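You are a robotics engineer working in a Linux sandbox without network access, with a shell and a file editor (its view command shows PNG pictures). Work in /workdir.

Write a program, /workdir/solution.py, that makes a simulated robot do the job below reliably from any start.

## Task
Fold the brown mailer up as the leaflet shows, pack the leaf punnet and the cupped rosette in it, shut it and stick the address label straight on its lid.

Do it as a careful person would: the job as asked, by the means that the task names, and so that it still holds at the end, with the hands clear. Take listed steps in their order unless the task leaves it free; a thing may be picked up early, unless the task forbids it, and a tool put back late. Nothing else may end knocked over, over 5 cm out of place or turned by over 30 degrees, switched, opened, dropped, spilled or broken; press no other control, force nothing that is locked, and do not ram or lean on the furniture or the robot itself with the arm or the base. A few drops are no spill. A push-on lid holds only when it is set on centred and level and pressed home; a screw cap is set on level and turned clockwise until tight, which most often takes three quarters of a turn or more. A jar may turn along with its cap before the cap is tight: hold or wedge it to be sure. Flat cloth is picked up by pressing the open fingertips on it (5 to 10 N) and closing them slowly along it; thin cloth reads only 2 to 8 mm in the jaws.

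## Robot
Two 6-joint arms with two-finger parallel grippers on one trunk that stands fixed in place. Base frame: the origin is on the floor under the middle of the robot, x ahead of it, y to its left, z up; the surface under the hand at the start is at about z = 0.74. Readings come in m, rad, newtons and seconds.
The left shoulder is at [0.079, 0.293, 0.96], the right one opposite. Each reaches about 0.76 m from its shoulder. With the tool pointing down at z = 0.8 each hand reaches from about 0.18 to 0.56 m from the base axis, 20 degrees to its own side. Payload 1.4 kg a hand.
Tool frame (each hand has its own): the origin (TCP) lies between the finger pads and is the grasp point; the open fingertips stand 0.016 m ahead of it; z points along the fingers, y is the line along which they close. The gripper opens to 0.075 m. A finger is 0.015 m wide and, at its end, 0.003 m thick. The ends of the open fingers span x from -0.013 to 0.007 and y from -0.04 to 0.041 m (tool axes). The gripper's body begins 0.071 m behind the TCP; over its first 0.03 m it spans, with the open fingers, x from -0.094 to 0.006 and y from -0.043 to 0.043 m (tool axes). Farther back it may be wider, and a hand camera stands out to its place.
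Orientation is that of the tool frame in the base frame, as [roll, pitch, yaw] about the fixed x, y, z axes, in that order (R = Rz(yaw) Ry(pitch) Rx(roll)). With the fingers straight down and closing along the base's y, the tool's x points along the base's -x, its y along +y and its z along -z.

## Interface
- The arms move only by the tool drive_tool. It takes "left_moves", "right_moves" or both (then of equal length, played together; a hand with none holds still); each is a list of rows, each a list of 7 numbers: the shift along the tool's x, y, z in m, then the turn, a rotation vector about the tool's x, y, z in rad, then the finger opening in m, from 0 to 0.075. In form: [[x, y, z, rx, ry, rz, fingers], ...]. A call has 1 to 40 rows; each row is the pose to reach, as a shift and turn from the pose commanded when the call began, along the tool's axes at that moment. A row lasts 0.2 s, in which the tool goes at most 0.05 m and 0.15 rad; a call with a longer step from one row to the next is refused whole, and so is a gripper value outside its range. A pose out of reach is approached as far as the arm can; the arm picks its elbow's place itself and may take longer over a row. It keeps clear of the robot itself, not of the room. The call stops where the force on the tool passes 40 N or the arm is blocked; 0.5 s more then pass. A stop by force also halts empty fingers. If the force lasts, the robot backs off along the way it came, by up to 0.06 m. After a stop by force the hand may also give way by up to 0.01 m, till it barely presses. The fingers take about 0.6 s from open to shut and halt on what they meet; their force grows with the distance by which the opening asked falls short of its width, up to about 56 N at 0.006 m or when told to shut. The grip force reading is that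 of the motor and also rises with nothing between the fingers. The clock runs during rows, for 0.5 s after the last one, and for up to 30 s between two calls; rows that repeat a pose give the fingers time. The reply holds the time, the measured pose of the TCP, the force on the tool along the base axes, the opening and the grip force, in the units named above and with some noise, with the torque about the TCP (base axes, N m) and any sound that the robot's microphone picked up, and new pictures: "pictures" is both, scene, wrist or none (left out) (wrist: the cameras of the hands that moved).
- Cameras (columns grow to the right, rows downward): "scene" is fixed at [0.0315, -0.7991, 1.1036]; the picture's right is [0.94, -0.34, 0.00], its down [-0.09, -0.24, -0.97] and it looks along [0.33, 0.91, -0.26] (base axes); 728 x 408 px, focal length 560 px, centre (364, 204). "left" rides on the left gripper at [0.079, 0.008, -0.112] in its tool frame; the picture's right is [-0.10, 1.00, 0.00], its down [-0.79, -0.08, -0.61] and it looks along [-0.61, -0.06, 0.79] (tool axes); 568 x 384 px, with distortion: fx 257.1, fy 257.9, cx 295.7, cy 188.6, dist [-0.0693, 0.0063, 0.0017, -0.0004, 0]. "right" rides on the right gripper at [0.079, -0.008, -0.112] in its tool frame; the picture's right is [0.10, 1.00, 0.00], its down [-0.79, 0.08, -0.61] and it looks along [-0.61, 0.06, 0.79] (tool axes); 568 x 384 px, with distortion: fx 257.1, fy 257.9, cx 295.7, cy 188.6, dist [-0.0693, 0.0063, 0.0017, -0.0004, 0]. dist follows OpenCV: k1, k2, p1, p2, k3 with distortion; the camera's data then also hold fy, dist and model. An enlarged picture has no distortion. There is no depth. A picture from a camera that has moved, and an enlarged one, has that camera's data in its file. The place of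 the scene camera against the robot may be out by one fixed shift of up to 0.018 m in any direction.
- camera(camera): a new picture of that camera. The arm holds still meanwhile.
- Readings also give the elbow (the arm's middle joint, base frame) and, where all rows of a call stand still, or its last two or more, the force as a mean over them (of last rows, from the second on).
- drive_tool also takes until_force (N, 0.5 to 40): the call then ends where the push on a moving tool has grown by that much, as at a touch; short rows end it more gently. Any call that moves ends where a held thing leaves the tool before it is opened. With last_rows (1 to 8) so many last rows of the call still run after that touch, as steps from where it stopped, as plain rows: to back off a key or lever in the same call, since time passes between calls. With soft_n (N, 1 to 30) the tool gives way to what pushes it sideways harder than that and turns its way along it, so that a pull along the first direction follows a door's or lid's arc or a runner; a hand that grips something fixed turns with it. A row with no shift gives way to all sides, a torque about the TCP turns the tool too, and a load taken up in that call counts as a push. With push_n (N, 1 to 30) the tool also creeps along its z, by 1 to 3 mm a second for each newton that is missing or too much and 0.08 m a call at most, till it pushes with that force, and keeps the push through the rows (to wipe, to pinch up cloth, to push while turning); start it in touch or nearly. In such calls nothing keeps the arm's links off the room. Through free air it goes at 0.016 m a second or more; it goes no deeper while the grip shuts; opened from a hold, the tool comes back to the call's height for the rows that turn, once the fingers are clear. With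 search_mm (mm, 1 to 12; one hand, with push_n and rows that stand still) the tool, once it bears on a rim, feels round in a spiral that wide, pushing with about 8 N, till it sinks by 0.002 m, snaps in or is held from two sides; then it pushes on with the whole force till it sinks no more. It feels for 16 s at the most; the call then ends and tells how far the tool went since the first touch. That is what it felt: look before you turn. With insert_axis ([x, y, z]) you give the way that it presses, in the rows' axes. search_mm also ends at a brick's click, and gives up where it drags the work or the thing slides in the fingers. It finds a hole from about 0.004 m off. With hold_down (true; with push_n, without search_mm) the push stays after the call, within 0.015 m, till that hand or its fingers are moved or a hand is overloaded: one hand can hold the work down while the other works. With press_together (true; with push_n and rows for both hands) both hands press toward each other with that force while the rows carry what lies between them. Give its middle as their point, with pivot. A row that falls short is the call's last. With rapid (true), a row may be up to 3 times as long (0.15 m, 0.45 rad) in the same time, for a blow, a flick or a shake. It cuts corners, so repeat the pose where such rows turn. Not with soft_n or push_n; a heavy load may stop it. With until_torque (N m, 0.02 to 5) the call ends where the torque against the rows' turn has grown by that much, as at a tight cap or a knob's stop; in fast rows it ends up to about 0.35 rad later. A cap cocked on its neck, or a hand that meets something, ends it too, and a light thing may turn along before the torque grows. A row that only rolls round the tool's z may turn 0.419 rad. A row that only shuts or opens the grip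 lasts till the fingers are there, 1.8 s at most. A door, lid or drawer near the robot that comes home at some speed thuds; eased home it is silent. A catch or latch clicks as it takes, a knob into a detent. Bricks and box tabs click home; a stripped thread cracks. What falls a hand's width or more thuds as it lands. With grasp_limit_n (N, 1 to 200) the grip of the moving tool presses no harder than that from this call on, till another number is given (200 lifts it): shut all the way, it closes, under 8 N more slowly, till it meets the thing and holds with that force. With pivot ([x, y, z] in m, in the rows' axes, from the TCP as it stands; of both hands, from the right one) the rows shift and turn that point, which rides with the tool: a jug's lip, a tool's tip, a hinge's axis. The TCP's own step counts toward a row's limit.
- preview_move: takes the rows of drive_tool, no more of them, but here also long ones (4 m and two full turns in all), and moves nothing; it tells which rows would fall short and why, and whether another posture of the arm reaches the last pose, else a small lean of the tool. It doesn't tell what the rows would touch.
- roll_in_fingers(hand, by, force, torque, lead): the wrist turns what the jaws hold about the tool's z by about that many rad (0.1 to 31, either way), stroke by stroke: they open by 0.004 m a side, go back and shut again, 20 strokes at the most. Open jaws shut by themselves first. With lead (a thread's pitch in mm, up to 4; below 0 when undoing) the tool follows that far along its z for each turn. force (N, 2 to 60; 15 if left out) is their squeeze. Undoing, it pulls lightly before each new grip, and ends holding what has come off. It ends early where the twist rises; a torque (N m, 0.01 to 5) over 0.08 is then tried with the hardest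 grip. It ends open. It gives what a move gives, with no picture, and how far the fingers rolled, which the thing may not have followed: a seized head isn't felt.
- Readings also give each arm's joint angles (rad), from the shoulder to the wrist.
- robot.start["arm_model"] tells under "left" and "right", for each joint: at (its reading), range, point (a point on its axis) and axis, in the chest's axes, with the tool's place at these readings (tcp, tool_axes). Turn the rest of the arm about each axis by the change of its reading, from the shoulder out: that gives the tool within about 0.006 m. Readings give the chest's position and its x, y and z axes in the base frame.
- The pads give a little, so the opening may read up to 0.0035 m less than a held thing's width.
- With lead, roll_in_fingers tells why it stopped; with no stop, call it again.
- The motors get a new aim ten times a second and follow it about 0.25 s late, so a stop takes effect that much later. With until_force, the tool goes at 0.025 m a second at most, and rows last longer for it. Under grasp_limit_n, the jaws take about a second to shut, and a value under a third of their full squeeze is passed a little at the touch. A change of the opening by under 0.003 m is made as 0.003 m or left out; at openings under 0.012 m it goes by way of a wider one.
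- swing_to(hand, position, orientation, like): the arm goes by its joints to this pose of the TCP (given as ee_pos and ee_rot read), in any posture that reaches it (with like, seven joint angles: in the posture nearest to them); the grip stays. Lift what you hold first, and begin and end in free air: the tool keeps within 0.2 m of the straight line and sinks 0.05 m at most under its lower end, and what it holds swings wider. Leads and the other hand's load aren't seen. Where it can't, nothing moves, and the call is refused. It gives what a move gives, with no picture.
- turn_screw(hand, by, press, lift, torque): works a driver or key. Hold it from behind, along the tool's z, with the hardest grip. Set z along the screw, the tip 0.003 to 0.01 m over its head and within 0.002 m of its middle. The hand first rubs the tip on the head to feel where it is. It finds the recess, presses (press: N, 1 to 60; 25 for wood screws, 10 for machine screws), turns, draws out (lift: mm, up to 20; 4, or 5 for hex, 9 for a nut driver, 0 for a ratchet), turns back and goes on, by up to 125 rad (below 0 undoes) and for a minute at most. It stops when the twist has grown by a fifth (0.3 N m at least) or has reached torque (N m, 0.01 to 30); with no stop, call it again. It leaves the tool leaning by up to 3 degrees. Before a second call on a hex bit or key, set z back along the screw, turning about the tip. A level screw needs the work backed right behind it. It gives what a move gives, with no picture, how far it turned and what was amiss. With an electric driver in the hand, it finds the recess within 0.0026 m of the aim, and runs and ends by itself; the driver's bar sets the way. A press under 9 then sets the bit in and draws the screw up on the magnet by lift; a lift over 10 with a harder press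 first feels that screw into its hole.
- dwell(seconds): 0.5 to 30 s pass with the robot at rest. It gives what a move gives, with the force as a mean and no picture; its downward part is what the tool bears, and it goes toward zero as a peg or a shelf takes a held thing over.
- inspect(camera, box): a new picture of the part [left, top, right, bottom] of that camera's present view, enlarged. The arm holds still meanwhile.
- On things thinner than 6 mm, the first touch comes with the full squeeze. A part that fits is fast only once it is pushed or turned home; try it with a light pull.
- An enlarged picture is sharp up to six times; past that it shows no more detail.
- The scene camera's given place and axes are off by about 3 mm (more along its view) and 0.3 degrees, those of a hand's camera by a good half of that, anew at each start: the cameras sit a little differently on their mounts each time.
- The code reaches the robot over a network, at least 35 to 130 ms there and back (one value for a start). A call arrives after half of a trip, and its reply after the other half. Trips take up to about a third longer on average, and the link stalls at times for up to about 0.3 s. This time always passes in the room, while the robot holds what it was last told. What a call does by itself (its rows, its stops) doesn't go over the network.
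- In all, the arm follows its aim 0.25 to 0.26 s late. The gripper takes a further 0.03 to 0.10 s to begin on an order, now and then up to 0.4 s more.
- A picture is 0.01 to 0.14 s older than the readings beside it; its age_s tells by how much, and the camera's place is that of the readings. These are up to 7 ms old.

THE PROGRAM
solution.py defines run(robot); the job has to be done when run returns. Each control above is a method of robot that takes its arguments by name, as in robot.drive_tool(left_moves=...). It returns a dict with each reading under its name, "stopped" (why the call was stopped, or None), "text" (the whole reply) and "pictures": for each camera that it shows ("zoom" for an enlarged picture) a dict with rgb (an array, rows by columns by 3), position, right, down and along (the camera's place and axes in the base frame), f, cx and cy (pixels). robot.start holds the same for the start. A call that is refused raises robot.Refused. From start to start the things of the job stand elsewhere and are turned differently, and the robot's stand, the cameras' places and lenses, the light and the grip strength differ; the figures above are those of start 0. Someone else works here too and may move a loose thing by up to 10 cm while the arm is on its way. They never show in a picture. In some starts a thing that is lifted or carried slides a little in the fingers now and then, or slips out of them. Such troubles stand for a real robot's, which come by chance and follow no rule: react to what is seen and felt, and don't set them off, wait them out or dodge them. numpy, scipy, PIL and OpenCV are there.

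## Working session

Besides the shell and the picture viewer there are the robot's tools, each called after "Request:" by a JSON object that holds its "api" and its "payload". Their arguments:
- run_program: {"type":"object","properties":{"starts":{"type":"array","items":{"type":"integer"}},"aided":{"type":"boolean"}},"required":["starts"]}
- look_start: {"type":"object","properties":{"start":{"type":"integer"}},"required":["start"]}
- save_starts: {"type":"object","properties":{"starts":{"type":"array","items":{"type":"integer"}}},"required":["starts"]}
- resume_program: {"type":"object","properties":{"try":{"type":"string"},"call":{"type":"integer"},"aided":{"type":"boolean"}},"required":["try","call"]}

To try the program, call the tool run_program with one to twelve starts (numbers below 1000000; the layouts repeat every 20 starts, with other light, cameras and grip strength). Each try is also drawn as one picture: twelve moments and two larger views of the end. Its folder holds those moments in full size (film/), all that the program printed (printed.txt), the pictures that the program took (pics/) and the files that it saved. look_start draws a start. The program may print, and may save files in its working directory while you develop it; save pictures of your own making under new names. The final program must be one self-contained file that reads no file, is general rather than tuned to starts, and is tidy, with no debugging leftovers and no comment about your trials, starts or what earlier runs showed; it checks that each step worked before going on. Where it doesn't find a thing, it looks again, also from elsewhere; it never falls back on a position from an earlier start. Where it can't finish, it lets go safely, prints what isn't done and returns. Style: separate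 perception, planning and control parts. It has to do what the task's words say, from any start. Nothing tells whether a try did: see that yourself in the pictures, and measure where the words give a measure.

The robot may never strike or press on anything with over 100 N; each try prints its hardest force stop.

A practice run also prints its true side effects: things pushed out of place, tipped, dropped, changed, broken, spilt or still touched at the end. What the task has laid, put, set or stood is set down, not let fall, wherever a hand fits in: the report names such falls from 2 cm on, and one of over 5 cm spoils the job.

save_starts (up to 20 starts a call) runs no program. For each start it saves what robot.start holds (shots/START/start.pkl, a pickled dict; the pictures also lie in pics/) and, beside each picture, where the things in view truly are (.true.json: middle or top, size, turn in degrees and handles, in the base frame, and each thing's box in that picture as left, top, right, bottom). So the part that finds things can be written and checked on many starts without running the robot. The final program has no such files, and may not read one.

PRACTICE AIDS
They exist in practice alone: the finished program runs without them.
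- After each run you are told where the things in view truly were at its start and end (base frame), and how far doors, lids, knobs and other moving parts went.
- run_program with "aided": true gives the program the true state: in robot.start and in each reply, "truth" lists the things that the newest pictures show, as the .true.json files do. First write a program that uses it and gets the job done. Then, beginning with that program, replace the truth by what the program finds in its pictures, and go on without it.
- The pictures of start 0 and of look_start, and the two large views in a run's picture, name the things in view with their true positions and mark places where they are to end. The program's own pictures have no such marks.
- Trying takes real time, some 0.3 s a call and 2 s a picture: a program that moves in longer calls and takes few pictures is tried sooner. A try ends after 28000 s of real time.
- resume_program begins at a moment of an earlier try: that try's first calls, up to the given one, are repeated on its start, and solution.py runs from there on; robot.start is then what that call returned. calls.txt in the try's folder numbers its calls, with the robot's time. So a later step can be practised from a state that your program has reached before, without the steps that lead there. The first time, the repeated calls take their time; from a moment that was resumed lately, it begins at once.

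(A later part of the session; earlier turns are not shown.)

```bash
cd /workdir && cat src/c_cam.py src/d_flat.py src/e_plan.py
```

```text
# ======================================================================
# Perception: cameras
# ======================================================================

class Picture:
    """A picture with its lens and the pose of its camera in the base frame."""

    def __init__(self, data):
        self.rgb = np.asarray(data["rgb"])
        self.height, self.width = self.rgb.shape[:2]
        self.focal = np.array([data["f"], data.get("fy", data["f"])], float)
        self.centre = np.array([data["cx"], data["cy"]], float) - PIXEL_ORIGIN
        self.dist = None if data.get("dist") is None else np.asarray(data["dist"], float)
        U, _, V = np.linalg.svd(np.array([data["right"], data["down"], data["along"]], float).T)
        self.pose = pose(U @ V, data["position"])
        self.hand = None
        self.free = np.ones((self.height, self.width), np.float32)

    def pixels(self, points):
        """Where points given in the camera's frame appear."""
        depth = np.maximum(points[..., 2], 1e-3)
        x, y = points[..., 0] / depth, points[..., 1] / depth
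        if self.dist is not None:
            k1, k2, p1, p2, k3 = self.dist
            r2 = np.minimum(x * x + y * y, 4.0)
            gain = 1 + r2 * (k1 + r2 * (k2 + r2 * k3))
            x, y = (x * gain + 2 * p1 * x * y + p2 * (r2 + 2 * x * x),
                    y * gain + p1 * (r2 + 2 * y * y) + 2 * p2 * x * y)
        return self.centre + self.focal * np.stack([x, y], -1)

    def project(self, points):
        return self.pixels(apply(inv(self.pose), points))

    def rays(self, pixels):
        """Directions of sight in the base frame."""
        seen = (np.asarray(pixels, float) - self.centre) / self.focal
        x, y = seen[..., 0], seen[..., 1]
        if self.dist is not None:
            k1, k2, p1, p2, k3 = self.dist
            for _ in range(8):
                r2 = x * x + y * y
                gain = 1 + r2 * (k1 + r2 * (k2 + r2 * k3))
                x, y = ((seen[..., 0] - 2 * p1 * x * y - p2 * (r2 + 2 * x * x)) / gain,
                        (seen[..., 1] - p1 * (r2 + 2 * y * y) - 2 * p2 * x * y) / gain)
        return np.stack([x, y, np.ones_like(x)], -1) @ self.pose[:3, :3].T

    def on_level(self, pixels, z):
        rays = self.rays(pixels)
        return self.pose[:3, 3] + rays * ((z - self.pose[2, 3]) / rays[..., 2:3])

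    def sees(self, points):
        """Which points, given in the camera's frame, fall on a free part of the picture."""
        ahead = (points[..., 2] > 0.02) & (np.hypot(points[..., 0], points[..., 1]) < 1.7 * points[..., 2])
        return ahead & (sample(self.free, self.pixels(points), 0.0) > 0.99)

    def brightness(self, blur):
        return np.log(cv2.GaussianBlur(self.rgb.astype(np.float32).sum(2), (0, 0), blur) + 30)

    def level_view(self, image, z, corner, size, cell):
        """An image of this camera redrawn on a level plane (rows along x), and where it is valid."""
        i, j = np.meshgrid(np.arange(size[0]), np.arange(size[1]), indexing="ij")
        points = apply(inv(self.pose), np.stack([corner[0] + i * cell, corner[1] + j * cell, np.full(i.shape, z)], -1))
        return sample(image, self.pixels(points)), self.sees(points)


PIXEL_ORIGIN = 0.0


def sample(image, pixels, outside=None):
    """Values of an image at fractional pixels."""
    shape = pixels.shape[:-1]
    flat = np.clip(pixels.reshape(-1, 2), -1e4, 1e4).astype(np.float32)
    count = len(flat)
    if count == 0:
        return np.zeros(shape + image.shape[2:], image.dtype)
    flat = np.resize(flat, (-(-count // 512), 512, 2))
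    border = cv2.BORDER_REPLICATE if outside is None else cv2.BORDER_CONSTANT
    values = cv2.remap(image, flat, None, cv2.INTER_LINEAR, borderMode=border, borderValue=outside or 0)
    return values.reshape((-1,) + image.shape[2:])[:count].reshape(shape + image.shape[2:])


# ======================================================================
# Perception: the flat blank, and the calibration of the arms against it
# ======================================================================

BLANK_HALF = MM * np.array([
    (0, 265), (48, 265), (54, 263.7), (61.4, 258.6), (66.2, 251), (67.6, 245), (67.6, 208), (72.7, 208),
    (72.7, 201.4), (126.3, 182.1), (126.3, 155.8), (117.6, 144.1), (106, 131.8), (98.7, 125.7), (90.6, 120.7),
    (81, 117.1), (72.5, 116.4), (72.3, 112.9), (79.8, 112.9), (80.5, 110.2), (100.3, 109.3), (125.1, 94.6),
    (125.1, 56.9), (121.3, 53.3), (125, 50.6), (147.6, 50.6), (147.6, 46.5), (214.6, 43.7), (214.6, 10),
    (217, 5), (217, 0), (217, -5), (214.6, -10), (214.6, -43.7), (147.6, -46.5), (147.6, -50.6), (125, -50.6),
    (121.3, -53.3), (125.1, -56.9), (125.1, -94.6), (100.3, -109.3), (80.5, -110.2), (79.8, -112.9),
    (11.5, -112.9), (8, -104), (0, -101)])
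SLOT = MM * np.array([(74, 11.3), (74, -11.3), (79.3, -11.3), (79.3, 11.3), (74, 11.3)])


def outline_samples(step=0.003):
    """Points along the upper edges of the flat blank, and their outward normals."""
    points, normals = [], []
    for line in (BLANK_HALF, SLOT):
        for a, b in zip(line[:-1], line[1:]):
            length = np.linalg.norm(b - a)
            if length > 0.007:
                along = (b - a) / length
                for s in np.linspace(0.002, length - 0.002, max(2, int(length / step))):
                    for side in (1, -1):
                        points.append(np.r_[(a + s * along) * [side, 1], CARD / 2])
                        normals.append([-side * along[1], along[0], 0])
    return np.array(points), np.array(normals)


OUTLINE, OUTLINE_NORMALS = outline_samples()


def search_blank(picture, table, count=4):
    """Likely poses of the flat blank, best first, by matching its outline all over the table."""
    cell, corner, size = 0.004, (-0.1, -0.6), (240, 300)
    view, valid = picture.level_view(picture.brightness(1.0), table + CARD, corner, size, cell)
    valid = cv2.erode(valid.astype(np.uint8), np.ones((3, 3), np.uint8))
    slope = np.stack([cv2.Sobel(view, cv2.CV_32F, 0, 1), cv2.Sobel(view, cv2.CV_32F, 1, 0)], -1) / 4
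    slope *= (valid / np.maximum(np.linalg.norm(slope, axis=2), 0.15))[..., None]
    slope = cv2.GaussianBlur(slope, (0, 0), 1.3)
    reach, found = 72, []
    for yaw in np.arange(0, 360, 3) * DEG:
        R = rot_z(yaw)
        cells = np.round(OUTLINE @ R.T / cell).astype(int) + reach
        template = np.zeros((2 * reach + 1, 2 * reach + 1, 2), np.float32)
        np.add.at(template, (cells[:, 0], cells[:, 1]), -(OUTLINE_NORMALS @ R.T)[:, :2])
        score = cv2.matchTemplate(slope, template, cv2.TM_CCORR)
        i, j = np.unravel_index(score.argmax(), score.shape)
        found.append((score[i, j], yaw, [corner[0] + (i + reach) * cell, corner[1] + (j + reach) * cell]))
    best = []
    for _, yaw, xy in sorted(found, key=lambda f: -f[0]):
        if all(abs(wrap(yaw - other)) > 5 * DEG for other, _ in best):
            best.append((yaw, xy))
    return [pose(rot_z(yaw), [*xy, table + CARD / 2]) for yaw, xy in best[:count]]


class OutlineFit:
    """The pose of the flat blank in a camera's frame, fitted to the edges of its picture."""

    def __init__(self, picture, start, reaches):
        image = picture.brightness(0.7)
        self.pose = start
        for reach in reaches:
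            points = apply(self.pose, OUTLINE)
            at = picture.pixels(points)
            along = picture.pixels(apply(self.pose, OUTLINE + np.cross(OUTLINE_NORMALS, Z) * MM)) - at
            across = np.c_[-along[:, 1], along[:, 0]] / (np.linalg.norm(along, axis=1, keepdims=True) + 1e-9)
            outward = picture.pixels(apply(self.pose, OUTLINE + OUTLINE_NORMALS * MM)) - at
            across *= np.sign((outward * across).sum(1, keepdims=True))
            offset, fall = steepest_fall(image, at, across, reach)
            visible = picture.sees(points)
            usable = visible & (fall > 0.04)
            slopes = np.stack([((picture.pixels(apply(twist(1e-4 * e), points)) - at) * across).sum(1) / 1e-4
                               for e in np.eye(6)], 1)
            step = np.zeros(6)
            for _ in range(5):
                weight = usable / (1 + ((offset - slopes @ step) / (0.2 * reach + 0.1)) ** 2)
                self.information = slopes.T @ (slopes * weight[:, None]) + np.diag([1e4] * 3 + [1e2] * 3)
                step = np.linalg.solve(self.information, slopes.T @ (weight * offset))
            self.pose = twist(step) @ self.pose
        self.matched = int((usable & (np.abs(offset - slopes @ step) < 1)).sum())
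        self.share = self.matched / max(int(visible.sum()), 1)
        self.good = self.matched > 70 and self.share > 0.62


def steepest_fall(image, at, across, reach):
    """Offset and size of the steepest fall in brightness along short lines through the given pixels."""
    steps = np.arange(-reach - 1, reach + 1.01, 0.5)
    profile = sample(image, at[:, None] + steps[None, :, None] * across[:, None])
    fall = profile[:, :-4] - profile[:, 4:]
    k, rows = np.clip(fall.argmax(1), 1, fall.shape[1] - 2), np.arange(len(at))
    a, b, c = fall[rows, k - 1], fall[rows, k], fall[rows, k + 1]
    return steps[k + 2] + 0.5 * np.clip(0.5 * (a - c) / np.minimum(a - 2 * b + c, -1e-6), -1, 1), b


def fit_blank(picture, guess, doubt):
    """Fit the blank near a guessed pose, when the camera's aim may be out by the angle `doubt`."""
    start = inv(picture.pose) @ guess
    if doubt > 0:
        image, best = picture.brightness(2.5), -np.inf
        points = apply(start, OUTLINE[::3])
        beside = apply(start, (OUTLINE + OUTLINE_NORMALS * MM)[::3])
        span = np.arange(-doubt, doubt + 1e-6, 0.8 * DEG)
        for roll in span[::2]:
            turns = [from_rotvec([a, b, roll]) for a in span for b in span]
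            turned = points @ np.transpose(turns, (0, 2, 1))
            at = picture.pixels(turned)
            out = picture.pixels(beside @ np.transpose(turns, (0, 2, 1))) - at
            out *= 4 / (np.linalg.norm(out, axis=-1, keepdims=True) + 1e-9)
            fall = np.clip(sample(image, at - out) - sample(image, at + out), -0.1, 0.2)
            score = (fall * picture.sees(turned)).sum(1)
            if score.max() > best:
                best, turn = score.max(), turns[score.argmax()]
        start = pose(turn, np.zeros(3)) @ start
    return OutlineFit(picture, start, (12, 10, 8, 6, 5, 4, 3, 3, 2, 2))


class Calibration:
    """How a hand truly lies, given its motors' readings."""

    PRIOR = np.r_[np.zeros(6), np.array([0.15, 0.11, 0.05, 0.09, 0.1, 0.06]) * DEG, 0.07 * DEG, 0.04 * DEG,
                  0.7 * DEG, np.zeros(6)]
    SPREAD = np.r_[np.full(6, 3 * DEG), np.full(6, 0.06 * DEG), 0.05 * DEG, 0.05 * DEG, 0.3 * DEG,
                   np.full(3, 1.2 * MM), np.full(3, 0.15 * DEG)]

    def __init__(self, hand, values=None):
        self.hand = hand
        self.values = self.PRIOR.copy() if values is None else values
        self.mount_error = twist(self.values[15:21])

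    @property
    def sag(self):
        return np.r_[self.values[12], self.values[12:15], self.values[14], self.values[14]]

    def error(self, q, sense, weight=None):
        """True minus read joint angles: offsets, play against the last motion, and sag."""
        weight = gravity_torque(self.hand, q) if weight is None else weight
        return self.values[:6] - self.values[6:12] * sense + self.sag * weight

    def tool(self, q, sense, weight=None):
        return forward(self.hand, q + self.error(q, sense, weight))


def calibrate(sightings, blank, table):
    """Fit both arms' calibrations and the pose of the flat blank to (picture, outline fit) pairs."""
    size = len(Calibration.PRIOR)
    floor = np.diag([0.3 * MM] * 3 + [0.06 * DEG] * 3) ** 2
    whiten = [np.linalg.inv(np.linalg.cholesky(np.linalg.inv(fit.information) + floor)) for _, fit in sightings]
    weights = [gravity_torque(p.hand, p.joints) for p, _ in sightings]

    def unpack(x):
        arms = {h: Calibration(h, Calibration.PRIOR + Calibration.SPREAD * x[k * size:(k + 1) * size])
                for k, h in enumerate(HANDS)}
        moved = pose(rot_z(0.1 * x[-1]) @ blank[:3, :3], [*(blank[:2, 3] + 0.05 * x[-4:-2]), table + CARD / 2 + 2 * MM * x[-2]])
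        return arms, moved

    def residuals(x):
        arms, moved = unpack(x)
        out = [x]
        for (p, fit), W, weight in zip(sightings, whiten, weights):
            camera = arms[p.hand].tool(p.joints, p.sense, weight) @ arms[p.hand].mount_error @ p.mount
            r = W @ untwist(inv(camera) @ moved @ inv(fit.pose))
            out.append(r / (1 + r @ r / 40) ** 0.25)
        return np.concatenate(out)

    return unpack(least_squares(residuals, np.zeros(2 * size + 4), max_nfev=15).x)



# ======================================================================
# Planning: free ways for the arms
# ======================================================================

class Room:
    """What one arm has to keep clear of."""

    def __init__(self, hand, boxes, other_arm, opening):
        self.hand, self.other_arm, self.opening = hand, other_arm, opening
        self.blocks = Blocks(boxes)

    def gaps(self, q):
        balls = arm_balls(self.hand, q, self.opening)
        return np.append(self.blocks.gaps(balls), gap_between(balls, self.other_arm) - 0.01)

    def way(self, start, goal, room=0.015):
        """Joint angles from start to goal with free straight stretches between them."""
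        near = [(q, np.minimum(self.gaps(q) - 0.002, room)) for q in (start, goal)]

        def free(q):
            need = np.minimum(*(least + 0.06 * np.abs(q - end).max() for end, least in near))
            return (self.gaps(q) >= np.minimum(need, room)).all()

        def joined(a, b):
            count = int(np.abs(b - a).max() / 0.035) + 1
            return all(free(a + (b - a) * k / count) for k in sorted(range(1, count + 1), key=lambda k: -(k & -k)))

        if joined(start, goal):
            return [goal]
        random = np.random.default_rng(0)
        trees = [[(start, None)], [(goal, None)]]
        for attempt in range(4000):
            grown, other = trees[attempt % 2], trees[1 - attempt % 2]
            aim = start + (goal - start) * random.uniform() + random.normal(size=6) * (0.25 + attempt / 3000)
            aim = np.clip(aim, JOINT_LOW + 0.1, JOINT_HIGH - 0.1)
            parent = min(grown, key=lambda node: np.linalg.norm(node[0] - aim))
            q = parent[0] + (aim - parent[0]) * min(1, 0.4 / np.linalg.norm(aim - parent[0]))
            if joined(parent[0], q):
                grown.append((q, parent))
                meeting = min(other, key=lambda node: np.linalg.norm(node[0] - q))
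                if joined(q, meeting[0]):
                    halves = [lineage(grown[-1]), lineage(meeting)][::1 - 2 * (attempt % 2)]
                    return straightened(halves[0][::-1] + halves[1], joined)
        raise Trouble(f"the {self.hand} arm finds no free way")


def lineage(node):
    return [] if node is None else [node[0]] + lineage(node[1])


def straightened(way, joined):
    """The way without its start and without the corners that can be cut."""
    kept, at = [], 0
    while at < len(way) - 1:
        at = next(k for k in range(len(way) - 1, at, -1) if k == at + 1 or joined(way[at], way[k]))
        kept.append(way[at])
    return kept
```

```bash
cd /workdir && cat src/e_stroke.py src/f_ctl.py
```

```text
# ======================================================================
# Planning: strokes of a hand on the mailer
# ======================================================================

def orientation_grid(leans=90, rolls=24, widest=66 * DEG):
    """Evenly spread orientations of a tool that points more or less down."""
    k = np.arange(leans)
    by, toward = np.arccos(1 - (1 - np.cos(widest)) * k / (leans - 1)), k * np.pi * (3 - np.sqrt(5))
    leaned = rot_z(toward) @ rot_y(by) @ rot_z(-toward)
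    return (leaned[:, None] @ rot_z(np.arange(rolls) * 2 * np.pi / rolls) @ DOWN).reshape(-1, 3, 3)


ANY_WAY = orientation_grid()
TABLE = (shift([0.5, 0.0, TABLE_TOP - 0.1]), cuboid(2.0, 2.0, 0.2))


def shortage(have, want, scale):
    return (np.maximum(want - have, 0) / scale) ** 2


class Key:
    """A moment of a stroke: a point of the tool lies at a point of a panel and pushes.

    Lengths are in mm and forces in N, along the axes of the flat blank; `ways` are the tool's allowed orientations
    in the level frame of the mailer.
    """

    def __init__(self, mailer, panel, point, push=(0, 0, 0), opening=0, ways=ANY_WAY, tool=(0, 0, 0), rows=1,
                 stop=False, rigid=False, wait=0):
        self.mailer, self.panel, self.rows, self.rigid = mailer, panel, rows, rigid
        self.stop, self.wait = stop or wait > 0, wait
        self.point, self.push = np.array(point) * MM, np.array(push, float)
        self.opening, self.tool = opening * MM, TIP + np.array(tool) * MM
        self.ways = rot_z(yaw_of(mailer.pose)) @ np.reshape(ways, (-1, 3, 3))

    def place(self):
        return apply(self.mailer.poses()[self.panel], self.point)

    def force(self):
        return self.mailer.poses()[self.panel][:3, :3] @ self.push

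    def span(self):
        """The opening with which the hand is rated: what is held between the jaws is not in their way."""
        return max(self.opening, 0.022 * self.rigid)

    def poses(self):
        return tip_pose(self.ways, self.place(), self.tool)

    def slabs(self):
        """The panels as obstacles. Those being touched are thickened on their far side, so nothing goes through."""
        slabs = self.mailer.boxes()
        if self.opening == 0 and abs(self.point[2]) > CARD / 3:
            for name in family(self.panel):
                if name == self.panel or abs(self.mailer.angles[name]) < 20 * DEG and self.panel != "base":
                    slabs[name] = slabs[name][0] @ shift(-np.sign(self.point[2]) * BACKING / 2 * Z), PANELS[name].thick_slab
        return slabs

    def toward(self, other, t):
        """The moment a fraction t of the way to the other key."""
        between = copy.copy(other)
        between.mailer = self.mailer.toward(other.mailer, t)
        point = self.point if self.panel == other.panel else apply(inv(self.mailer.poses()[other.panel]), self.place())
        push = self.force() @ self.mailer.poses()[other.panel][:3, :3]
        between.point, between.push = point + t * (other.point - point), push + t * (other.push - push)
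        between.opening = self.opening + t * (other.opening - self.opening)
        between.tool = self.tool + t * (other.tool - self.tool)
        between.stop = other.stop and t == 1
        return between


class Judge:
    """Rates poses of one hand: 0 is comfortable and clear of everything, a few is tight, 100 or more will not do."""

    def __init__(self, arm, things, other_arm):
        self.arm, self.other_arm = arm, other_arm
        self.things = Blocks({"plinth": PLINTH} | things)

    def parts(self, poses, opening, slabs):
        """The costs of each pose by cause; `slabs` are the panels, which only the fingertips may come near."""
        q = inverse(self.arm.hand, poses)
        margin = joint_margin(q - self.arm.calibration.values[:6])
        costs = {"joints": shortage(margin, 0.3, 0.12) + 100 * (margin < 0.06),
                 "stretch": shortage(q[:, 2] - FOREARM_BEND, 1.1, 0.25)}
        live = np.flatnonzero(margin >= 0.06)
        if len(live) == 0:
            return costs
        balls = arm_balls(self.arm.hand, q[live], opening)
        tips = apply(poses[live], TIP + np.outer([-0.5, 0.5], Y) * opening)
        from_tips = np.linalg.norm(balls[:, :, None, :3] - tips[:, None], axis=3).min(2)
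        padded = balls + np.clip(0.16 * from_tips - 5 * MM, -5 * MM, 8 * MM)[..., None] * [0, 0, 0, 1]
        panels = Blocks({"table": TABLE} | slabs)
        found = dict(zip(panels.names, shortage(panels.gaps(padded[:, :-5]), 0, 3 * MM)))
        gaps = self.things.gaps(balls[:, :-5])
        found |= zip(self.things.names, shortage(gaps, 15 * MM, 6 * MM) + 100 * (gaps < 2 * MM))
        gap = gap_between(balls, self.other_arm)
        found["other arm"] = shortage(gap, 35 * MM, 10 * MM) + 100 * (gap < 10 * MM)
        for name, cost in found.items():
            costs[name] = np.zeros(len(poses))
            costs[name][live] = cost
        return costs

    def cost(self, poses, opening, slabs):
        return sum(self.parts(poses, opening, slabs).values()) + 0.5 * (1 + poses[:, 2, 2])


class Stroke:
    """The rows of a stroke through its keys, with the tool turned the best way at each."""

    def __init__(self, judge, keys, step=0.008):
        self.hand = judge.arm.hand
        chosen, self.cost = self._best_ways(judge, keys)
        self.rows = [(chosen[0], keys[0])]
        for A, B, a, b in zip(chosen, chosen[1:], keys, keys[1:]):
            way = 2 * np.linalg.norm(a.toward(b, 0.5).place() - a.place())
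            turn = np.abs(inverse(self.hand, A) - inverse(self.hand, B)).max()
            count = max(b.rows, int(max(way / step, turn / 0.09) + 0.5))
            for t in np.arange(1, count + 1) / count:
                key = a.toward(b, t)
                self.rows.append((tip_pose(blend(A, B, t)[:3, :3], key.place(), key.tool), key))

    def _best_ways(self, judge, keys, kept=250):
        layers, total, before, best = [], None, None, None
        for key in keys:
            poses = key.poses()
            cost = judge.cost(poses, key.span(), key.slabs())
            best = best if key.rigid else np.argsort(cost)[:kept]
            q, cost, parents = inverse(self.hand, poses[best]), cost[best], None
            if total is not None:
                moves = total + 2 * ((q[:, None] - before) ** 2).sum(2) + 1e4 * key.rigid * (1 - np.eye(len(q), len(before)))
                parents, cost = moves.argmin(1), cost + moves.min(1)
            layers.append((poses[best], parents))
            total, before = cost, q
        at, chosen = total.argmin(), []
        for poses, parents in layers[::-1]:
            chosen.insert(0, poses[at])
            at = None if parents is None else parents[at]
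        return chosen, total.min()

    def samples(self, count=10):
        return [self.rows[int(k)] for k in np.linspace(0, len(self.rows) - 1, count)]

    def swept(self):
        """The balls of the arm all along the stroke."""
        return np.vstack([arm_balls(self.hand, inverse(self.hand, T), key.opening) for T, key in self.samples()])

    def slabs(self):
        """The panels all along the stroke."""
        seen = {}
        for _, key in self.samples():
            for name, (T, slab) in key.mailer.boxes().items():
                seen[name, T.round(3).tobytes()] = T, slab
        return seen

# ======================================================================
# Control
# ======================================================================

OPEN = 0.075
STIFFNESS = np.array([80.0, 80.0, 80.0, 10.0, 10.0, 10.0])
FRICTION = np.array([0.38, 0.18, 0.39, 0.78, 0.78, 0.75]) * DEG
FRICTION_PER_TORQUE = np.array([0.0, 0.14, 0.12, 0.0, 0.0, 0.0]) * DEG
HABIT_SPREAD = np.r_[np.full(6, 0.25), np.full(6, 0.03), 0.07]


class Arm:
    """What is known of one arm, and the commands that make up for its friction."""

    def __init__(self, hand, reply):
        self.hand = hand
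        self.calibration = Calibration(hand)
        self.commanded = read_pose(reply, hand)
        self.joints = inverse(hand, self.commanded)
        self.aim = self.joints.copy()
        self.sense = np.zeros(6)
        self.bias = np.zeros(6)
        self.push = np.zeros(3)
        self.habits, self.habit_slopes, self.lessons = np.zeros(13), np.zeros((6, 13)), []
        self.opening = self.width = reply[hand + "_grip_width"]
        self.goal = self.tool()

    def tool(self):
        """The true pose of the TCP."""
        return self.calibration.tool(self.joints, self.sense, self.load(self.joints, self.push))

    def load(self, q, push):
        """The torque that bends each joint."""
        return gravity_torque(self.hand, q) - push @ jacobian(self.hand, q)[:3]

    def tip(self):
        return apply(self.tool(), TIP)

    def lag(self):
        """How far the fingertips have stayed from where they were sent."""
        return self.tip() - apply(self.goal, TIP)

    def reading_for(self, T):
        q = inverse(self.hand, T)
        return q - self.calibration.error(q, self.sense)

    def margin(self, T):
        return joint_margin(self.reading_for(T))

    def command_for(self, T, push):
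        """The pose to command next so that the TCP truly goes to T and the fingertips push with that force."""
        q0 = inverse(self.hand, T)
        if joint_margin(q0) < -0.15:
            raise Trouble(f"the {self.hand} arm cannot reach that pose")
        aim = q0 - self.calibration.error(q0, 0)
        self.sense = np.clip(self.sense + (aim - self.aim) / 0.0015, -1, 1)
        self.aim, self.goal, self.push = aim, T, np.asarray(push, float)
        friction = FRICTION + FRICTION_PER_TORQUE * np.abs(self.load(q0, self.push))
        droop = gravity_torque(self.hand, q0) / STIFFNESS
        self.habit_slopes = np.c_[np.diag(self.sense * friction), np.diag(-droop), -droop] * HABIT_SPREAD
        q = aim + self.sense * (friction + self.calibration.values[6:12]) + self.habit_slopes @ self.habits + self.bias
        q += self.push @ jacobian(self.hand, q0)[:3] * (1 / STIFFNESS + self.calibration.sag)
        return forward(self.hand, np.clip(q, JOINT_LOW + 0.004, JOINT_HIGH - 0.004))

    def shortfall(self):
        """By how much each joint's reading falls short of its aim."""
        return self.aim + self.sense * self.calibration.values[6:12] - self.joints

    def learn(self):
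        """At rest in free air: refit how much more friction and droop this arm has than is usual."""
        needed = self.shortfall() + self.habit_slopes @ self.habits + self.bias
        if np.abs(self.shortfall()).max() < 2.5 * DEG:
            self.lessons.append(np.c_[self.habit_slopes, needed] / (0.25 * DEG))
            rows = np.vstack(self.lessons)
            self.habits = np.linalg.solve(rows[:, :-1].T @ rows[:, :-1] + np.eye(13), rows[:, :-1].T @ rows[:, -1])

    def trim(self, gain=1.0, limit=np.inf):
        """Lean the commands on by what the joints fell short."""
        short = self.shortfall()
        short[np.abs(short) < 0.0012] = 0
        back = (short * self.sense < 0) | (np.abs(self.sense) < 1)
        self.sense = np.where(back & (short != 0), np.sign(short), self.sense)
        self.bias = np.clip(self.bias + gain * np.where(back, 0, short), -limit, limit)

    def start_afresh(self):
        """Take the measured pose as the commanded one, as the robot does after a stop."""
        self.commanded, self.aim = forward(self.hand, self.joints), self.joints.copy()
        self.sense, self.bias, self.push = np.zeros(6), np.zeros(6), np.zeros(3)
        self.goal = self.tool()

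    def update(self, reply):
        self.joints = inverse(self.hand, read_pose(reply, self.hand))
        self.width = reply[self.hand + "_grip_width"]
        self.force = np.array(reply[self.hand + "_contact_force"])


class Rig:
    """Moves the hands along true poses and takes pictures with true camera poses."""

    def __init__(self, robot):
        self.robot = robot
        self.arms = {h: Arm(h, robot.start) for h in HANDS}
        self.reply = robot.start
        self.heard = []

    def __getitem__(self, hand):
        return self.arms[hand]

    def play(self, tracks, openings=None, pushes=None, **options):
        """Run one true pose a row for each hand in `tracks`; shorter tracks wait at their end."""
        count = max(len(track) for track in tracks.values())
        commands = {}
        for hand, track in tracks.items():
            arm = self.arms[hand]
            widths = (openings or {}).get(hand, arm.opening)
            widths = list(np.atleast_1d(widths))
            forces = list(np.atleast_2d((pushes or {}).get(hand, arm.push)))
            rows = zip(*((list(items) + [items[-1]] * count)[:count] for items in (track, forces, widths)))
            commands[hand] = [(arm.command_for(T, F), float(np.clip(w, 0, OPEN))) for T, F, w in rows]
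        commands = self._within_row_limits(commands)
        count = len(next(iter(commands.values())))
        for first in range(0, count, 40):
            moves = {}
            for hand, rows in commands.items():
                arm, rows = self.arms[hand], rows[first:first + 40]
                back = inv(arm.commanded)
                moves[hand + "_moves"] = [[*map(float, untwist(back @ T)), w] for T, w in rows]
                arm.commanded, arm.opening = rows[-1]
            self._take(self.robot.drive_tool(**moves, **options))
            if self.reply["stopped"] or "short" in self.reply["text"]:
                for hand in HANDS:
                    if self.reply["stopped"] or hand + " hand out of reach" in self.reply["text"]:
                        self.arms[hand].start_afresh()
                return False
        return True

    def _within_row_limits(self, commands):
        last = {h: self.arms[h].commanded for h in commands}
        split = {h: [] for h in commands}
        for rows in zip(*commands.values()):
            steps = [untwist(inv(last[h]) @ T) for h, (T, _) in zip(commands, rows)]
            parts = int(max(max(np.linalg.norm(s[:3]) / 0.047, np.linalg.norm(s[3:]) / 0.14) for s in steps)) + 1
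            for h, (T, width) in zip(commands, rows):
                split[h] += [(blend(last[h], T, k / parts, np.zeros(3)), width) for k in range(1, parts + 1)]
                last[h] = T
        return split

    def _take(self, reply):
        self.reply = reply
        for arm in self.arms.values():
            arm.update(reply)

    def line(self, hand, poses, speed):
        """Rows that take the fingertips straight through the given poses, at `speed` in m/s."""
        rows, last = [], self.arms[hand].goal
        for T in poses:
            way = np.linalg.norm(apply(T, TIP) - apply(last, TIP))
            turn = np.linalg.norm(to_rotvec(last[:3, :3].T @ T[:3, :3]))
            count = int(max(way / (0.2 * speed), turn / min(0.11, 1.2 * speed))) + 1
            rows += [blend(last, T, k / count) for k in range(1, count + 1)]
            last = T
        return rows

    def swing(self, hand, poses):
        """Rows that go through the given poses evenly in the joints."""
        rows, last = [], inverse(hand, self.arms[hand].goal)
        for T in poses:
            q = inverse(hand, T)
            count = int(np.abs(q - last).max() / 0.08) + 1
            rows += [forward(hand, last + (q - last) * k / count) for k in range(1, count + 1)]
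            last = q
        return rows

    def eased(self, hand, rows):
        """The same rows with a gentle end."""
        before = rows[-2] if len(rows) > 1 else self.arms[hand].goal
        return rows[:-1] + [blend(before, rows[-1], t) for t in (0.6, 0.9, 1.0, 1.0)]

    def move(self, hand, *poses, speed=0.08, opening=None, **options):
        rows = self.eased(hand, self.line(hand, poses, speed))
        return self.play({hand: rows}, None if opening is None else {hand: opening}, **options)

    def settle(self, hand, tolerance=0.0008, tries=4, limit=0.03):
        """Trim the commands till the fingertips are where they were sent."""
        arm = self.arms[hand]
        for _ in range(tries):
            if np.linalg.norm(arm.lag()) < tolerance:
                return True
            arm.trim(limit=limit)
            self.play({hand: [arm.goal] * 2})
        return np.linalg.norm(arm.lag()) < tolerance

    def grip(self, hand, opening, rows=4, **options):
        return self.play({hand: [self.arms[hand].goal] * rows}, {hand: opening}, **options)

    def look(self, camera, box=None):
        """A new picture, enlarged if a box is given, with the true pose of its camera."""
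        if box is None:
            picture = Picture(self.robot.camera(camera=camera)["pictures"][camera])
        else:
            picture = Picture(self.robot.inspect(camera=camera, box=[int(b) for b in box])["pictures"]["zoom"])
        if camera in HANDS:
            arm = self.arms[camera]
            picture.hand, picture.joints, picture.sense = camera, arm.joints.copy(), arm.sense.copy()
            picture.mount = inv(forward(camera, arm.joints)) @ picture.pose
            picture.pose = arm.tool() @ arm.calibration.mount_error @ picture.mount
        mask_hands(picture, self.arms)
        return picture
```

```bash
cd /workdir && cat src/g_folds.py dev/common2.py dev/spy.py dev/e28.py dev/e27.py dev/off.py dev/build.py
```

```text
# ======================================================================
# Planning: the folds. Each is a list of keys for the hand on the given side of the mailer.
# ======================================================================

SETTING_TIME = 12


def grasp_ways(mailer, panel, into, spread):
    """Orientations with the pads on a panel's faces, pointing about along `into` in the flat blank's axes."""
    tilt = rot_z(-yaw_of(mailer.pose)) @ mailer.poses()[panel][:3, :3]
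    z = unit(into)
    ways = tilt @ rot_z(np.arange(-spread, spread + 1, 6) * DEG) @ np.column_stack([np.cross(Z, z), Z, z])
    return np.concatenate([ways, ways @ rot_z(np.pi)])


ASTRIDE = (rot_x(np.arange(-24, 49, 3) * DEG)[:, None] @ rot_y(np.array([-6, 0, 6]) * DEG)
           @ rot_z(np.pi / 2) @ DOWN).reshape(-1, 3, 3)


def overfold_back(mailer, side, top):
    """Press the back wall far over and hold it there, so that it springs back to upright."""
    s, start = SIDE[side], mailer.angles["back"] / DEG

    def key(angle, u, v, w, push, **options):
        return Key(mailer.folded(back=angle), "back", (s * u, v, w), (0, 0, push), **options)

    stages = [(start, 106, 166, -20, 1), (55, 106, 166, -18, 1), (75, 104, 166, -14, 1.5), (95, 85, 160, -5, 1.5),
              (112, 70, 135, -4, 2), (130, 55, 102, -3, 3)]
    stages = [stage for stage in stages if stage[0] >= start]
    back = [key(*stage[:4], stage[4] / 2) for stage in stages[::-1] if stage[0] > 90]
    return [key(start, 150, 166, -22, 0), *(key(*stage) for stage in stages), key(top, 55, 98, -3, 4),
            key(top, 55, 98, -3, 4, rows=2, wait=SETTING_TIME), *back, key(84, 95, 160, -22, 0),
            key(84, 150, 160, -28, 0)]


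def take_front(mailer, side):
    """Pinch the front wall, which stands it upright."""
    s, angle = SIDE[side], min(mailer.angles["front"], np.pi / 2)
    v = -49 - (64 * np.cos(angle) + 33 / np.tan(angle)) / 2
    ways = grasp_ways(mailer.folded(front=90), "front", Y, 48)
    ways = ways[ways[:, 0, 2] * s < -0.45]
    taken = Mailer(mailer.pose @ shift([0, (v + 49) * MM, 0]), mailer.angles).folded(front=90)
    return [Key(mailer, "base", (s * 68, v, 83), opening=56, ways=ways),
            Key(mailer, "base", (s * 48, v, 33), opening=56, ways=ways, rigid=True, rows=8),
            Key(taken, "base", (s * 48, -49, 33), ways=ways, rigid=True, rows=8)]


def fold_ear(mailer, side, wall, top):
    """Push an ear far round and hold it there, so that it springs back square to its wall.

    The fingertip slides down and outward on the ear all the while, lest it drags the wall open.
    """
    name, s, t = f"{side} {wall} ear", SIDE[side], 1 if wall == "back" else -1
    start = mailer.angles[name] / DEG

    def key(angle, radius, height, w=-2, push=0, **options):
        return Key(mailer.folded(**{name: angle}), name, (s * (80 + radius), t * (49 + height), w), (0, 0, push),
                   **options)

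    sweep = zip(np.linspace(start + 15, top, 7), (28, 26, 24, 24, 26, 29, 32), (44, 44, 42, 40, 35, 29, 24))
    return [key(start, 55, 55, -22), key(start, 30, 44, -8), *(key(*stage, push=1.5) for stage in sweep),
            key(top, 32, 24, push=1.5, rows=2, wait=SETTING_TIME), key(128, 35, 18, push=0.5), key(100, 37, 13, -3),
            key(90, 38, 13, -16), key(90, 40, 55, -30)]


def side_key(mailer, side, angles, radius, v, w, push=0, drag=0, opening=0, **options):
    """A fingertip lies behind the inner wall; of open jaws it is the inner one."""
    s = SIDE[side]
    if opening:
        options |= {"ways": ASTRIDE, "tool": (0, s * opening / 2, 0)}
    folded = mailer.folded(**{f"{side} {part}": angle for part, angle in zip(("outer", "top", "inner"), angles)})
    return Key(folded, side + " inner", (s * (153.1 + radius), v, w), (s * drag, 0, push), opening, **options)


def roll_side(mailer, side):
    """From under the raised side flap: sweep it up, roll it in over the ears and bring the jaws round it."""
    key = partial(side_key, mailer, side)
    return [key((12, 0, 0), 80, -28, -24), key((12, 0, 0), 47, -28, -20, stop=True),
            key((35, 0, 0), 47, -20, -10, 1.5), key((60, 0, 0), 42, -12, -4, 1.5), key((91, 0, 0), 38, -8, -3, 2),
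            key((91, 20, 0), 38, -8, -3, 3, opening=1), key((91, 30, 0), 39, -8, -3, 3, opening=66, rows=12, stop=True),
            key((91, 55, 10), 42, -8, -3, 3, 1, 66), key((91, 70, 25), 45, -8, -3, 3, 1, 66, stop=True),
            key((91, 72, 55), 48, -6, -3, 2, 1, 60, stop=True), key((90, 75, 80), 49, -5, -3, 2, 0.5, 36, rows=5, stop=True),
            key((90, 85, 88), 50, -5, -1.5, opening=16, rows=5, stop=True)]


def press_ridge(mailer, side):
    """Leave the squeezed side wall and press its ridge home."""
    s = SIDE[side]

    def key(v, w, opening, push=0, **options):
        return Key(mailer, "base", (s * 80, v, w), (0, 0, -push), opening, ASTRIDE, **options)

    return [key(-5, 14, 16), key(-10, 70, 16, rows=6), key(-10, 71, 0, rows=4), key(-10, 65, 0, rows=2),
            key(-10, 65, 0, 14, rows=3), key(-10, 65, 0, 14, rows=3, stop=True), key(-10, 66, 0, rows=2),
            key(-25, 100, 0)]


def take_side(mailer, side):
    """Clamp a finished side wall."""
    s, ways = SIDE[side], ASTRIDE[1::3]
    return [Key(mailer, "base", (s * 80, -35, 95), opening=36, ways=ways),
            Key(mailer, "base", (s * 80, -14, 36), opening=36, ways=ways, rigid=True, rows=8),
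            Key(mailer, "base", (s * 80, -14, 36), ways=ways, rigid=True, rows=5)]
def mask_hands(p,arms):
    p.free[:4]=p.free[-4:]=0; p.free[:,:4]=p.free[:,-4:]=0
SHORT={'front wall':'F','back wall':'B','lid':'L','tuck flap':'T'}
LONG={'front wall':'front','back wall':'back','lid':'lid','tuck flap':'tuck'}
for _s in('left','right'):
    for _n,_k,_l in(('outer wall','o','outer'),('wall top','t','top'),('inner wall','i','inner'),('front ear','fe','front ear'),('back ear','be','back ear'),('lid wing','w','wing')): SHORT[_s+' '+_n]=_s[0]+_k; LONG[_s+' '+_n]=_s+' '+_l
def lean(yaw,toward=0.0,by=0.0): return from_rotvec(np.cross(Z,heading(toward*DEG))*by*DEG)@rot_z(yaw*DEG)@DOWN
def angles(robot): return ' '.join(f"{SHORT[n]}={t['now']:.0f}" for n,t in sorted(robot.truth.items()) if n in SHORT and abs(t['now'])>1.5)
def where(robot):
    m=robot.truth.get('brown mailer'); return m and (m['centre'],m['yaw'],m['tilt'])
def lineage_of(n):
    n=PANELS[n].parent; return [] if n is None else [n]+lineage_of(n)
def about(p,axis,a):
    R=from_rotvec(unit(axis)*a*DEG); p=np.array(p,float)*MM; return pose(R,p-R@p)
def flat_pose(x,y,yaw): return pose(rot_z(yaw*DEG),[x,y,.7415])
def other(h): return 'left' if h=='right' else 'right'
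def describe(L,h,T):
    R=rot_z(-yaw_of(L.M.pose))@T[:3,:3]; by=np.arccos(-R[2,2]); to=np.arctan2(-R[1,2],-R[0,2]); x=(from_rotvec(np.cross(Z,heading(to))*-by)@R)[:,0]
    return '(%d,%d,%d)'%(np.arctan2(-x[1],-x[0])/DEG%360,to/DEG%360,by/DEG)
class Lab:
    def __init__(s,robot,rig,M,things):
        s.robot,s.rig,s.M=robot,rig,M; s.things={n:(T,cuboid(*np.ptp(b.corners,axis=0),b.thickness) if isinstance(b,Slab) else cuboid(*(2*np.array(b)))) for n,(T,b) in things.items()}; s.pics='both'
    def P(s,R,p,pt=TIP): return s.M.pose@tip_pose(R,np.array(p,float)*MM,pt)
    def F(s,f): return np.array(f,float)@s.M.pose[:3,:3].T
    def loc(s,h,pt=TIP): return (apply(inv(s.M.pose)@s.rig[h].tool(),pt)*1000).round(0)
    def force(s,h): return (s.rig[h].force@s.M.pose[:3,:3]).round(0)
    def balls(s,h): a=s.rig[h]; return arm_balls(h,inverse(h,a.tool()),a.width)
    def judge(s,h,o=None): return Judge(s.rig[h],s.things,s.balls(other(h)) if o is None else o)
    def room(s,h,g): return Room(h,{'table':TABLE,'plinth':PLINTH}|s.things|s.M.boxes(),s.balls(other(h)),g)
    def go(s,h,T,g=None):
        a=s.rig[h]; g=a.opening if g is None else g; q=inverse(h,T); assert a.margin(T)>0,('margin',a.margin(T),q)
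        way=s.room(h,max(g,a.width)).way(inverse(h,a.goal),q)
        s.rig.play({h:s.rig.eased(h,s.rig.swing(h,[forward(h,q) for q in way]))},{h:g},{h:[0,0,0]}); a.learn()
    def path(s,h,Ts,speed=0.04,g=None,f=None,ease=True,**o):
        rows=s.rig.line(h,Ts,speed); rows=s.rig.eased(h,rows) if ease else rows
        return s.rig.play({h:rows},None if g is None else {h:g},None if f is None else {h:s.F(f)},**o)
    def press(s,h,f): s.rig.play({h:[s.rig[h].goal]*5},None,{h:[[0,0,-f*k] for k in (.2,.45,.7,1,1)]})
    def unhold(s,h,up=40):
        a=s.rig[h]; s.rig.play({h:[a.goal]*3+s.rig.line(h,[shift([0,0,up*MM])@a.goal],0.06)},None,{h:[a.push*.6,a.push*.3,[0,0,0]]})
    def park(s,h):
        k=1 if h=='right' else -1; s.go(h,tip_pose(rot_z(k*0.3)@DOWN,[0.28,-k*0.33,0.93]))
    def see(s,tag='',move=True):
        r=s.robot; r.drive_tool(**{h+'_moves':[[0,0,0,0,0,0,s.rig[h].opening]] for h in HANDS},pictures='both'); s.take(move); print(tag,f'#{r.calls}',show(s.M))
    def take(s,move=True): s.M=true_mailer(s.robot.truth,s.M)
    def save(s,name): checkpoint(s.robot,name,s.rig,s.M,s.things)
    def plan(s,h,keys,o=None,verbose=True):
        J=s.judge(h,o); S=Stroke(J,keys)
        if verbose:
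            worst={}
            for T,k in S.rows:
                for n,c in J.parts(T[None],k.span(),k.slabs()).items(): worst[n]=max(worst.get(n,0),c[0])
            print(' plan %.1f'%S.cost,len(S.rows),'rows',*[describe(s,h,T) for T,k in S.samples(6)],{n:round(float(c),1) for n,c in worst.items() if c>0.5})
        return S
    def run(s,S,start=True):
        h=S.hand; rows=[]
        if start: s.go(h,S.rows[0][0],S.rows[0][1].opening)
        for j,(T,k) in enumerate(S.rows):
            rows.append((T,k))
            if k.stop or j==len(S.rows)-1:
                s.rig.play({h:[x[0] for x in rows]},{h:[x[1].opening for x in rows]},{h:[x[1].force() for x in rows]},**({'pictures':s.pics} if k.stop else {})); rows=[]
                if k.stop: print('  ',s.loc(h,k.tool),(apply(inv(s.M.pose),k.place())*1000).round(0),s.force(h),'%.0f'%(s.rig[h].width*1000),show(true_mailer(s.robot.truth,s.M)))
                if k.stop and k.wait: s.robot.dwell(seconds=k.wait)
def lab(robot):
    robot,rig,M,things=restore(robot); return Lab(robot,rig,M,things)
def sgn(h): return 1 if h=='right' else -1
def part(S,a,b):
    S=copy.copy(S); S.rows=S.rows[a:b]; return S
def stops(S): return [j+1 for j,(T,k) in enumerate(S.rows) if k.stop]

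import pickle,base64,zlib
np.set_printoptions(precision=2,suppress=True,linewidth=170)
class Spy:
    def __init__(s,robot,calls=0): s._r=robot; s.calls=calls; s.start=robot.start; s.Refused=robot.Refused; s.truth={}
    def __getattr__(s,n):
        f=getattr(s._r,n)
        def g(**k):
            r=f(**k); s.calls+=1
            with open('log.txt','a') as o: o.write(f"#{s.calls} {n} { {a:(len(b) if isinstance(b,list) else b) for a,b in k.items()} }\n"+'\n'.join(l for l in r['text'].split('\n') if 'truth' not in l)[:1500]+'\n')
            if r.get('truth') and r.get('pictures'): s.truth={t['name'].replace('brown mailer ',''):t for t in r['truth']}
            if r.get('stopped') or 'short' in r['text']: print('  !!',s.calls,r.get('stopped'),[l[:200] for l in r['text'].split('\n') if 'short' in l])
            for l in r['text'].split('\n'):
                if 'sound' in l or 'click' in l or 'thud' in l or 'heard' in l: print('  ~~',s.calls,l[:150])
            return r
        return g
def _plain(o):
    if isinstance(o,Spy): return None
    if type(o).__module__==Spy.__module__: return ('@',type(o).__name__,{k:_plain(v) for k,v in o.__dict__.items() if k!='reply'})
    if isinstance(o,dict): return {k:_plain(v) for k,v in o.items()}
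    if isinstance(o,(list,tuple)): return type(o)(_plain(v) for v in o)
    return o
def _rich(o):
    if isinstance(o,tuple) and len(o)==3 and isinstance(o[0],str) and o[0]=='@':
        x=object.__new__(globals()[o[1]]); x.__dict__.update({k:_rich(v) for k,v in o[2].items()}); return x
    if isinstance(o,dict): return {k:_rich(v) for k,v in o.items()}
    if isinstance(o,(list,tuple)): return type(o)(_rich(v) for v in o)
    return o
def keep(name,o): open(name+'.pkz','wb').write(zlib.compress(pickle.dumps(_plain(o)),1))
def fetch(f): return _rich(pickle.loads(zlib.decompress(open(f,'rb').read())))
def checkpoint(robot,name,*o): keep('ck_'+name,(robot.calls,o)); print('checkpoint',name,'call',robot.calls)
def restore(robot):
    calls,o=_rich(pickle.loads(zlib.decompress(base64.b64decode(CHECKPOINT))))
    robot=Spy(robot,calls); rig=o[0]; rig.robot=robot; rig.reply=robot.start
    for a in rig.arms.values():
        for k,v in dict(push=np.zeros(3),habits=np.zeros(13),habit_slopes=np.zeros((6,13)),lessons=[]).items(): a.__dict__.setdefault(k,v)
    return (robot,)+tuple(o)

SHORT={'front wall':'F','back wall':'B','lid':'L','tuck flap':'T'}
LONG={'front wall':'front','back wall':'back','lid':'lid','tuck flap':'tuck'}
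CENTRE={'base':(0,0),'front':(0,-80.2),'back':(0,80.7),'lid':(0,159),'tuck':(0,234.4)}
for _s in('left','right'):
    for _n,_k,_l,_c in(('outer wall','o','outer',(115,0)),('wall top','t','top',(149.7,0)),('inner wall','i','inner',(184,0)),('front ear','fe','front ear',(101.5,-79)),('back ear','be','back ear',(101.5,79)),('lid wing','w','wing',(95.2,159))):
        SHORT[_s+' '+_n]=_s[0]+_k; LONG[_s+' '+_n]=_s+' '+_l; CENTRE[_s+' '+_l]=(_c[0]*SIDE[_s],_c[1])
def true_mailer(T,M):
    M=M.folded(**{LONG[n]:t['now'] for n,t in T.items() if n in LONG}); seen={LONG[n]:t for n,t in T.items() if n in LONG}
    if 'brown mailer' in T: seen['base']=T['brown mailer']
    hidden=[n for n in PANELS if n not in seen and n!='base' and any(c in seen for c in family(n))]; P0=flat=pose(rot_z(yaw_of(M.pose)),[*M.pose[:2,3],.7415])
    def make(x): return Mailer(P0@twist(x[:6]),M.angles|{n:M.angles[n]+a for n,a in zip(hidden,x[6:])})
    def res(x):
        Q=make(x).poses(); r=[x*[.01,.01,.05,.003,.003,.001,*[.001]*len(hidden)]]
        for n,t in seen.items():
            r.append(apply(Q[n],np.r_[CENTRE[n],0]*MM)-t['centre'])
            if 'axis' in t: a=Q[n][:3,:3]@PANELS[n].axis; r.append(0.1*(a*np.sign(a@t['axis'])-t['axis']))
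        return np.concatenate(r)
    return make(least_squares(res,np.zeros(6+len(hidden))).x)
def show(M):
    k={v:SHORT[n] for n,v in LONG.items()}; w=M.pose[:3,2]@rot_z(yaw_of(M.pose))
    return ' '.join(f"{k[n]}={a/DEG:.0f}" for n,a in M.angles.items() if abs(a)>2.5*DEG)+' (%.0f %.0f %.0f %.1f)'%(*M.pose[:2,3]*1000,M.pose[2,3]*1000-741.5,yaw_of(M.pose)/DEG)+(' tilt u%.0f v%.0f'%tuple(w[:2]/DEG) if np.hypot(*w[:2])>1.5*DEG else '')
def run(robot):
    L=lab(robot); a=L.rig['left']; rng=np.random.default_rng(0)
    for k in range(10):
        L.go('left',L.P(lean(rng.uniform(60,130),rng.uniform(180,270),rng.uniform(10,45)),np.array([-150,0,130])+rng.uniform(-30,30,3)),0); print((a.lag()*1000).round(1),end='')
    print((a.habits*HABIT_SPREAD).round(2))
    S=L.plan('left',fold_ear(L.M,'left','back',152))
    L.go('left',S.rows[0][0],0)
    for j in range(0,len(S.rows),3):
        R=S.rows[j:j+3]; L.rig.play({'left':[x[0] for x in R]},None,{'left':[x[1].force() for x in R]},pictures='scene')
        print(describe(L,'left',R[-1][0]),L.loc('left'),(a.lag()@L.M.pose[:3,:3]*1000).round(0),(a.shortfall()/DEG).round(1),'%.0f'%(R[-1][1].mailer.angles['left back ear']/DEG),show(true_mailer(L.robot.truth,L.M))[:20])
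        if any(x[1].wait and x[1].stop for x in R): L.robot.dwell(seconds=12)
    L.save('backear'); L.run(L.plan('left',fold_ear(L.M.folded(**{'left back ear':90}),'left','front',152))); L.see('ears'); L.save('ears')
def carry(L,h,goal):
    T=goal@inv(L.M.pose)@L.rig[h].goal; L.path(h,[T],0.06); L.M=L.M.placed(goal)
def plan(L):
    M0=L.M.folded(back=88,front=90,**{'left back ear':90,'left front ear':90})
    for x,y,yaw in ((.36,-.09,-84),(.39,-.09,-84),(.39,-.09,-95),(.39,-.09,-72),(.42,-.09,-84),(.39,-.13,-84)):
        L.M=M0.placed(flat_pose(x,y,yaw)); print(x,y,yaw)
        S=L.plan('right',take_front(L.M,'right'),np.zeros((1,4))); o=arm_balls('right',inverse('right',S.rows[-1][0]),.003)
        L.plan('left',roll_side(L.M,'left'),o)
def run(robot):
    L=lab(robot); L.see('start'); L.run(L.plan('right',overfold_back(L.M,'right',146))); L.unhold('left'); L.park('left'); L.see('back'); L.save('back')
    L.run(L.plan('right',take_front(L.M,'right'))); L.see('pinched'); T0=L.rig['right'].goal; L.unhold('right',15); L.path('right',[T0]); L.see('set')
    carry(L,'right',flat_pose(.39,-.11,-84)); L.press('right',20); L.see('moved'); L.save('held')
    for w in ('back','front'):
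        L.run(L.plan('left',fold_ear(L.M,'left',w,152))); L.see('ear'); L.save(w+'ear')
# offline: python3 off.py ck e  -> calls plan(L)
import sys,time; exec(open('lib.py').read()); exec(open('common2.py').read())
def load(f):
    calls,(rig,M,things)=fetch(f); return Lab(None,rig,M,things)
if __name__=='__main__':
    exec(open(sys.argv[2]).read()); t=time.time(); plan(load(sys.argv[1])); print('%.1fs'%(time.time()-t))
import sys,glob,base64
src=''.join(open(f).read() for f in sorted(glob.glob('/workdir/src/*.py')))+open('/workdir/dev/spy.py').read()
open('/workdir/dev/lib.py','w').write(src)
for a in sys.argv[1:]:
    src+=('\nCHECKPOINT=%r\n'%base64.b64encode(open(a,'rb').read()) if a.endswith('.pkz') else open(a).read())
if sys.argv[1:]: open('/workdir/solution.py','w').write(src); compile(src,'s','exec')
```

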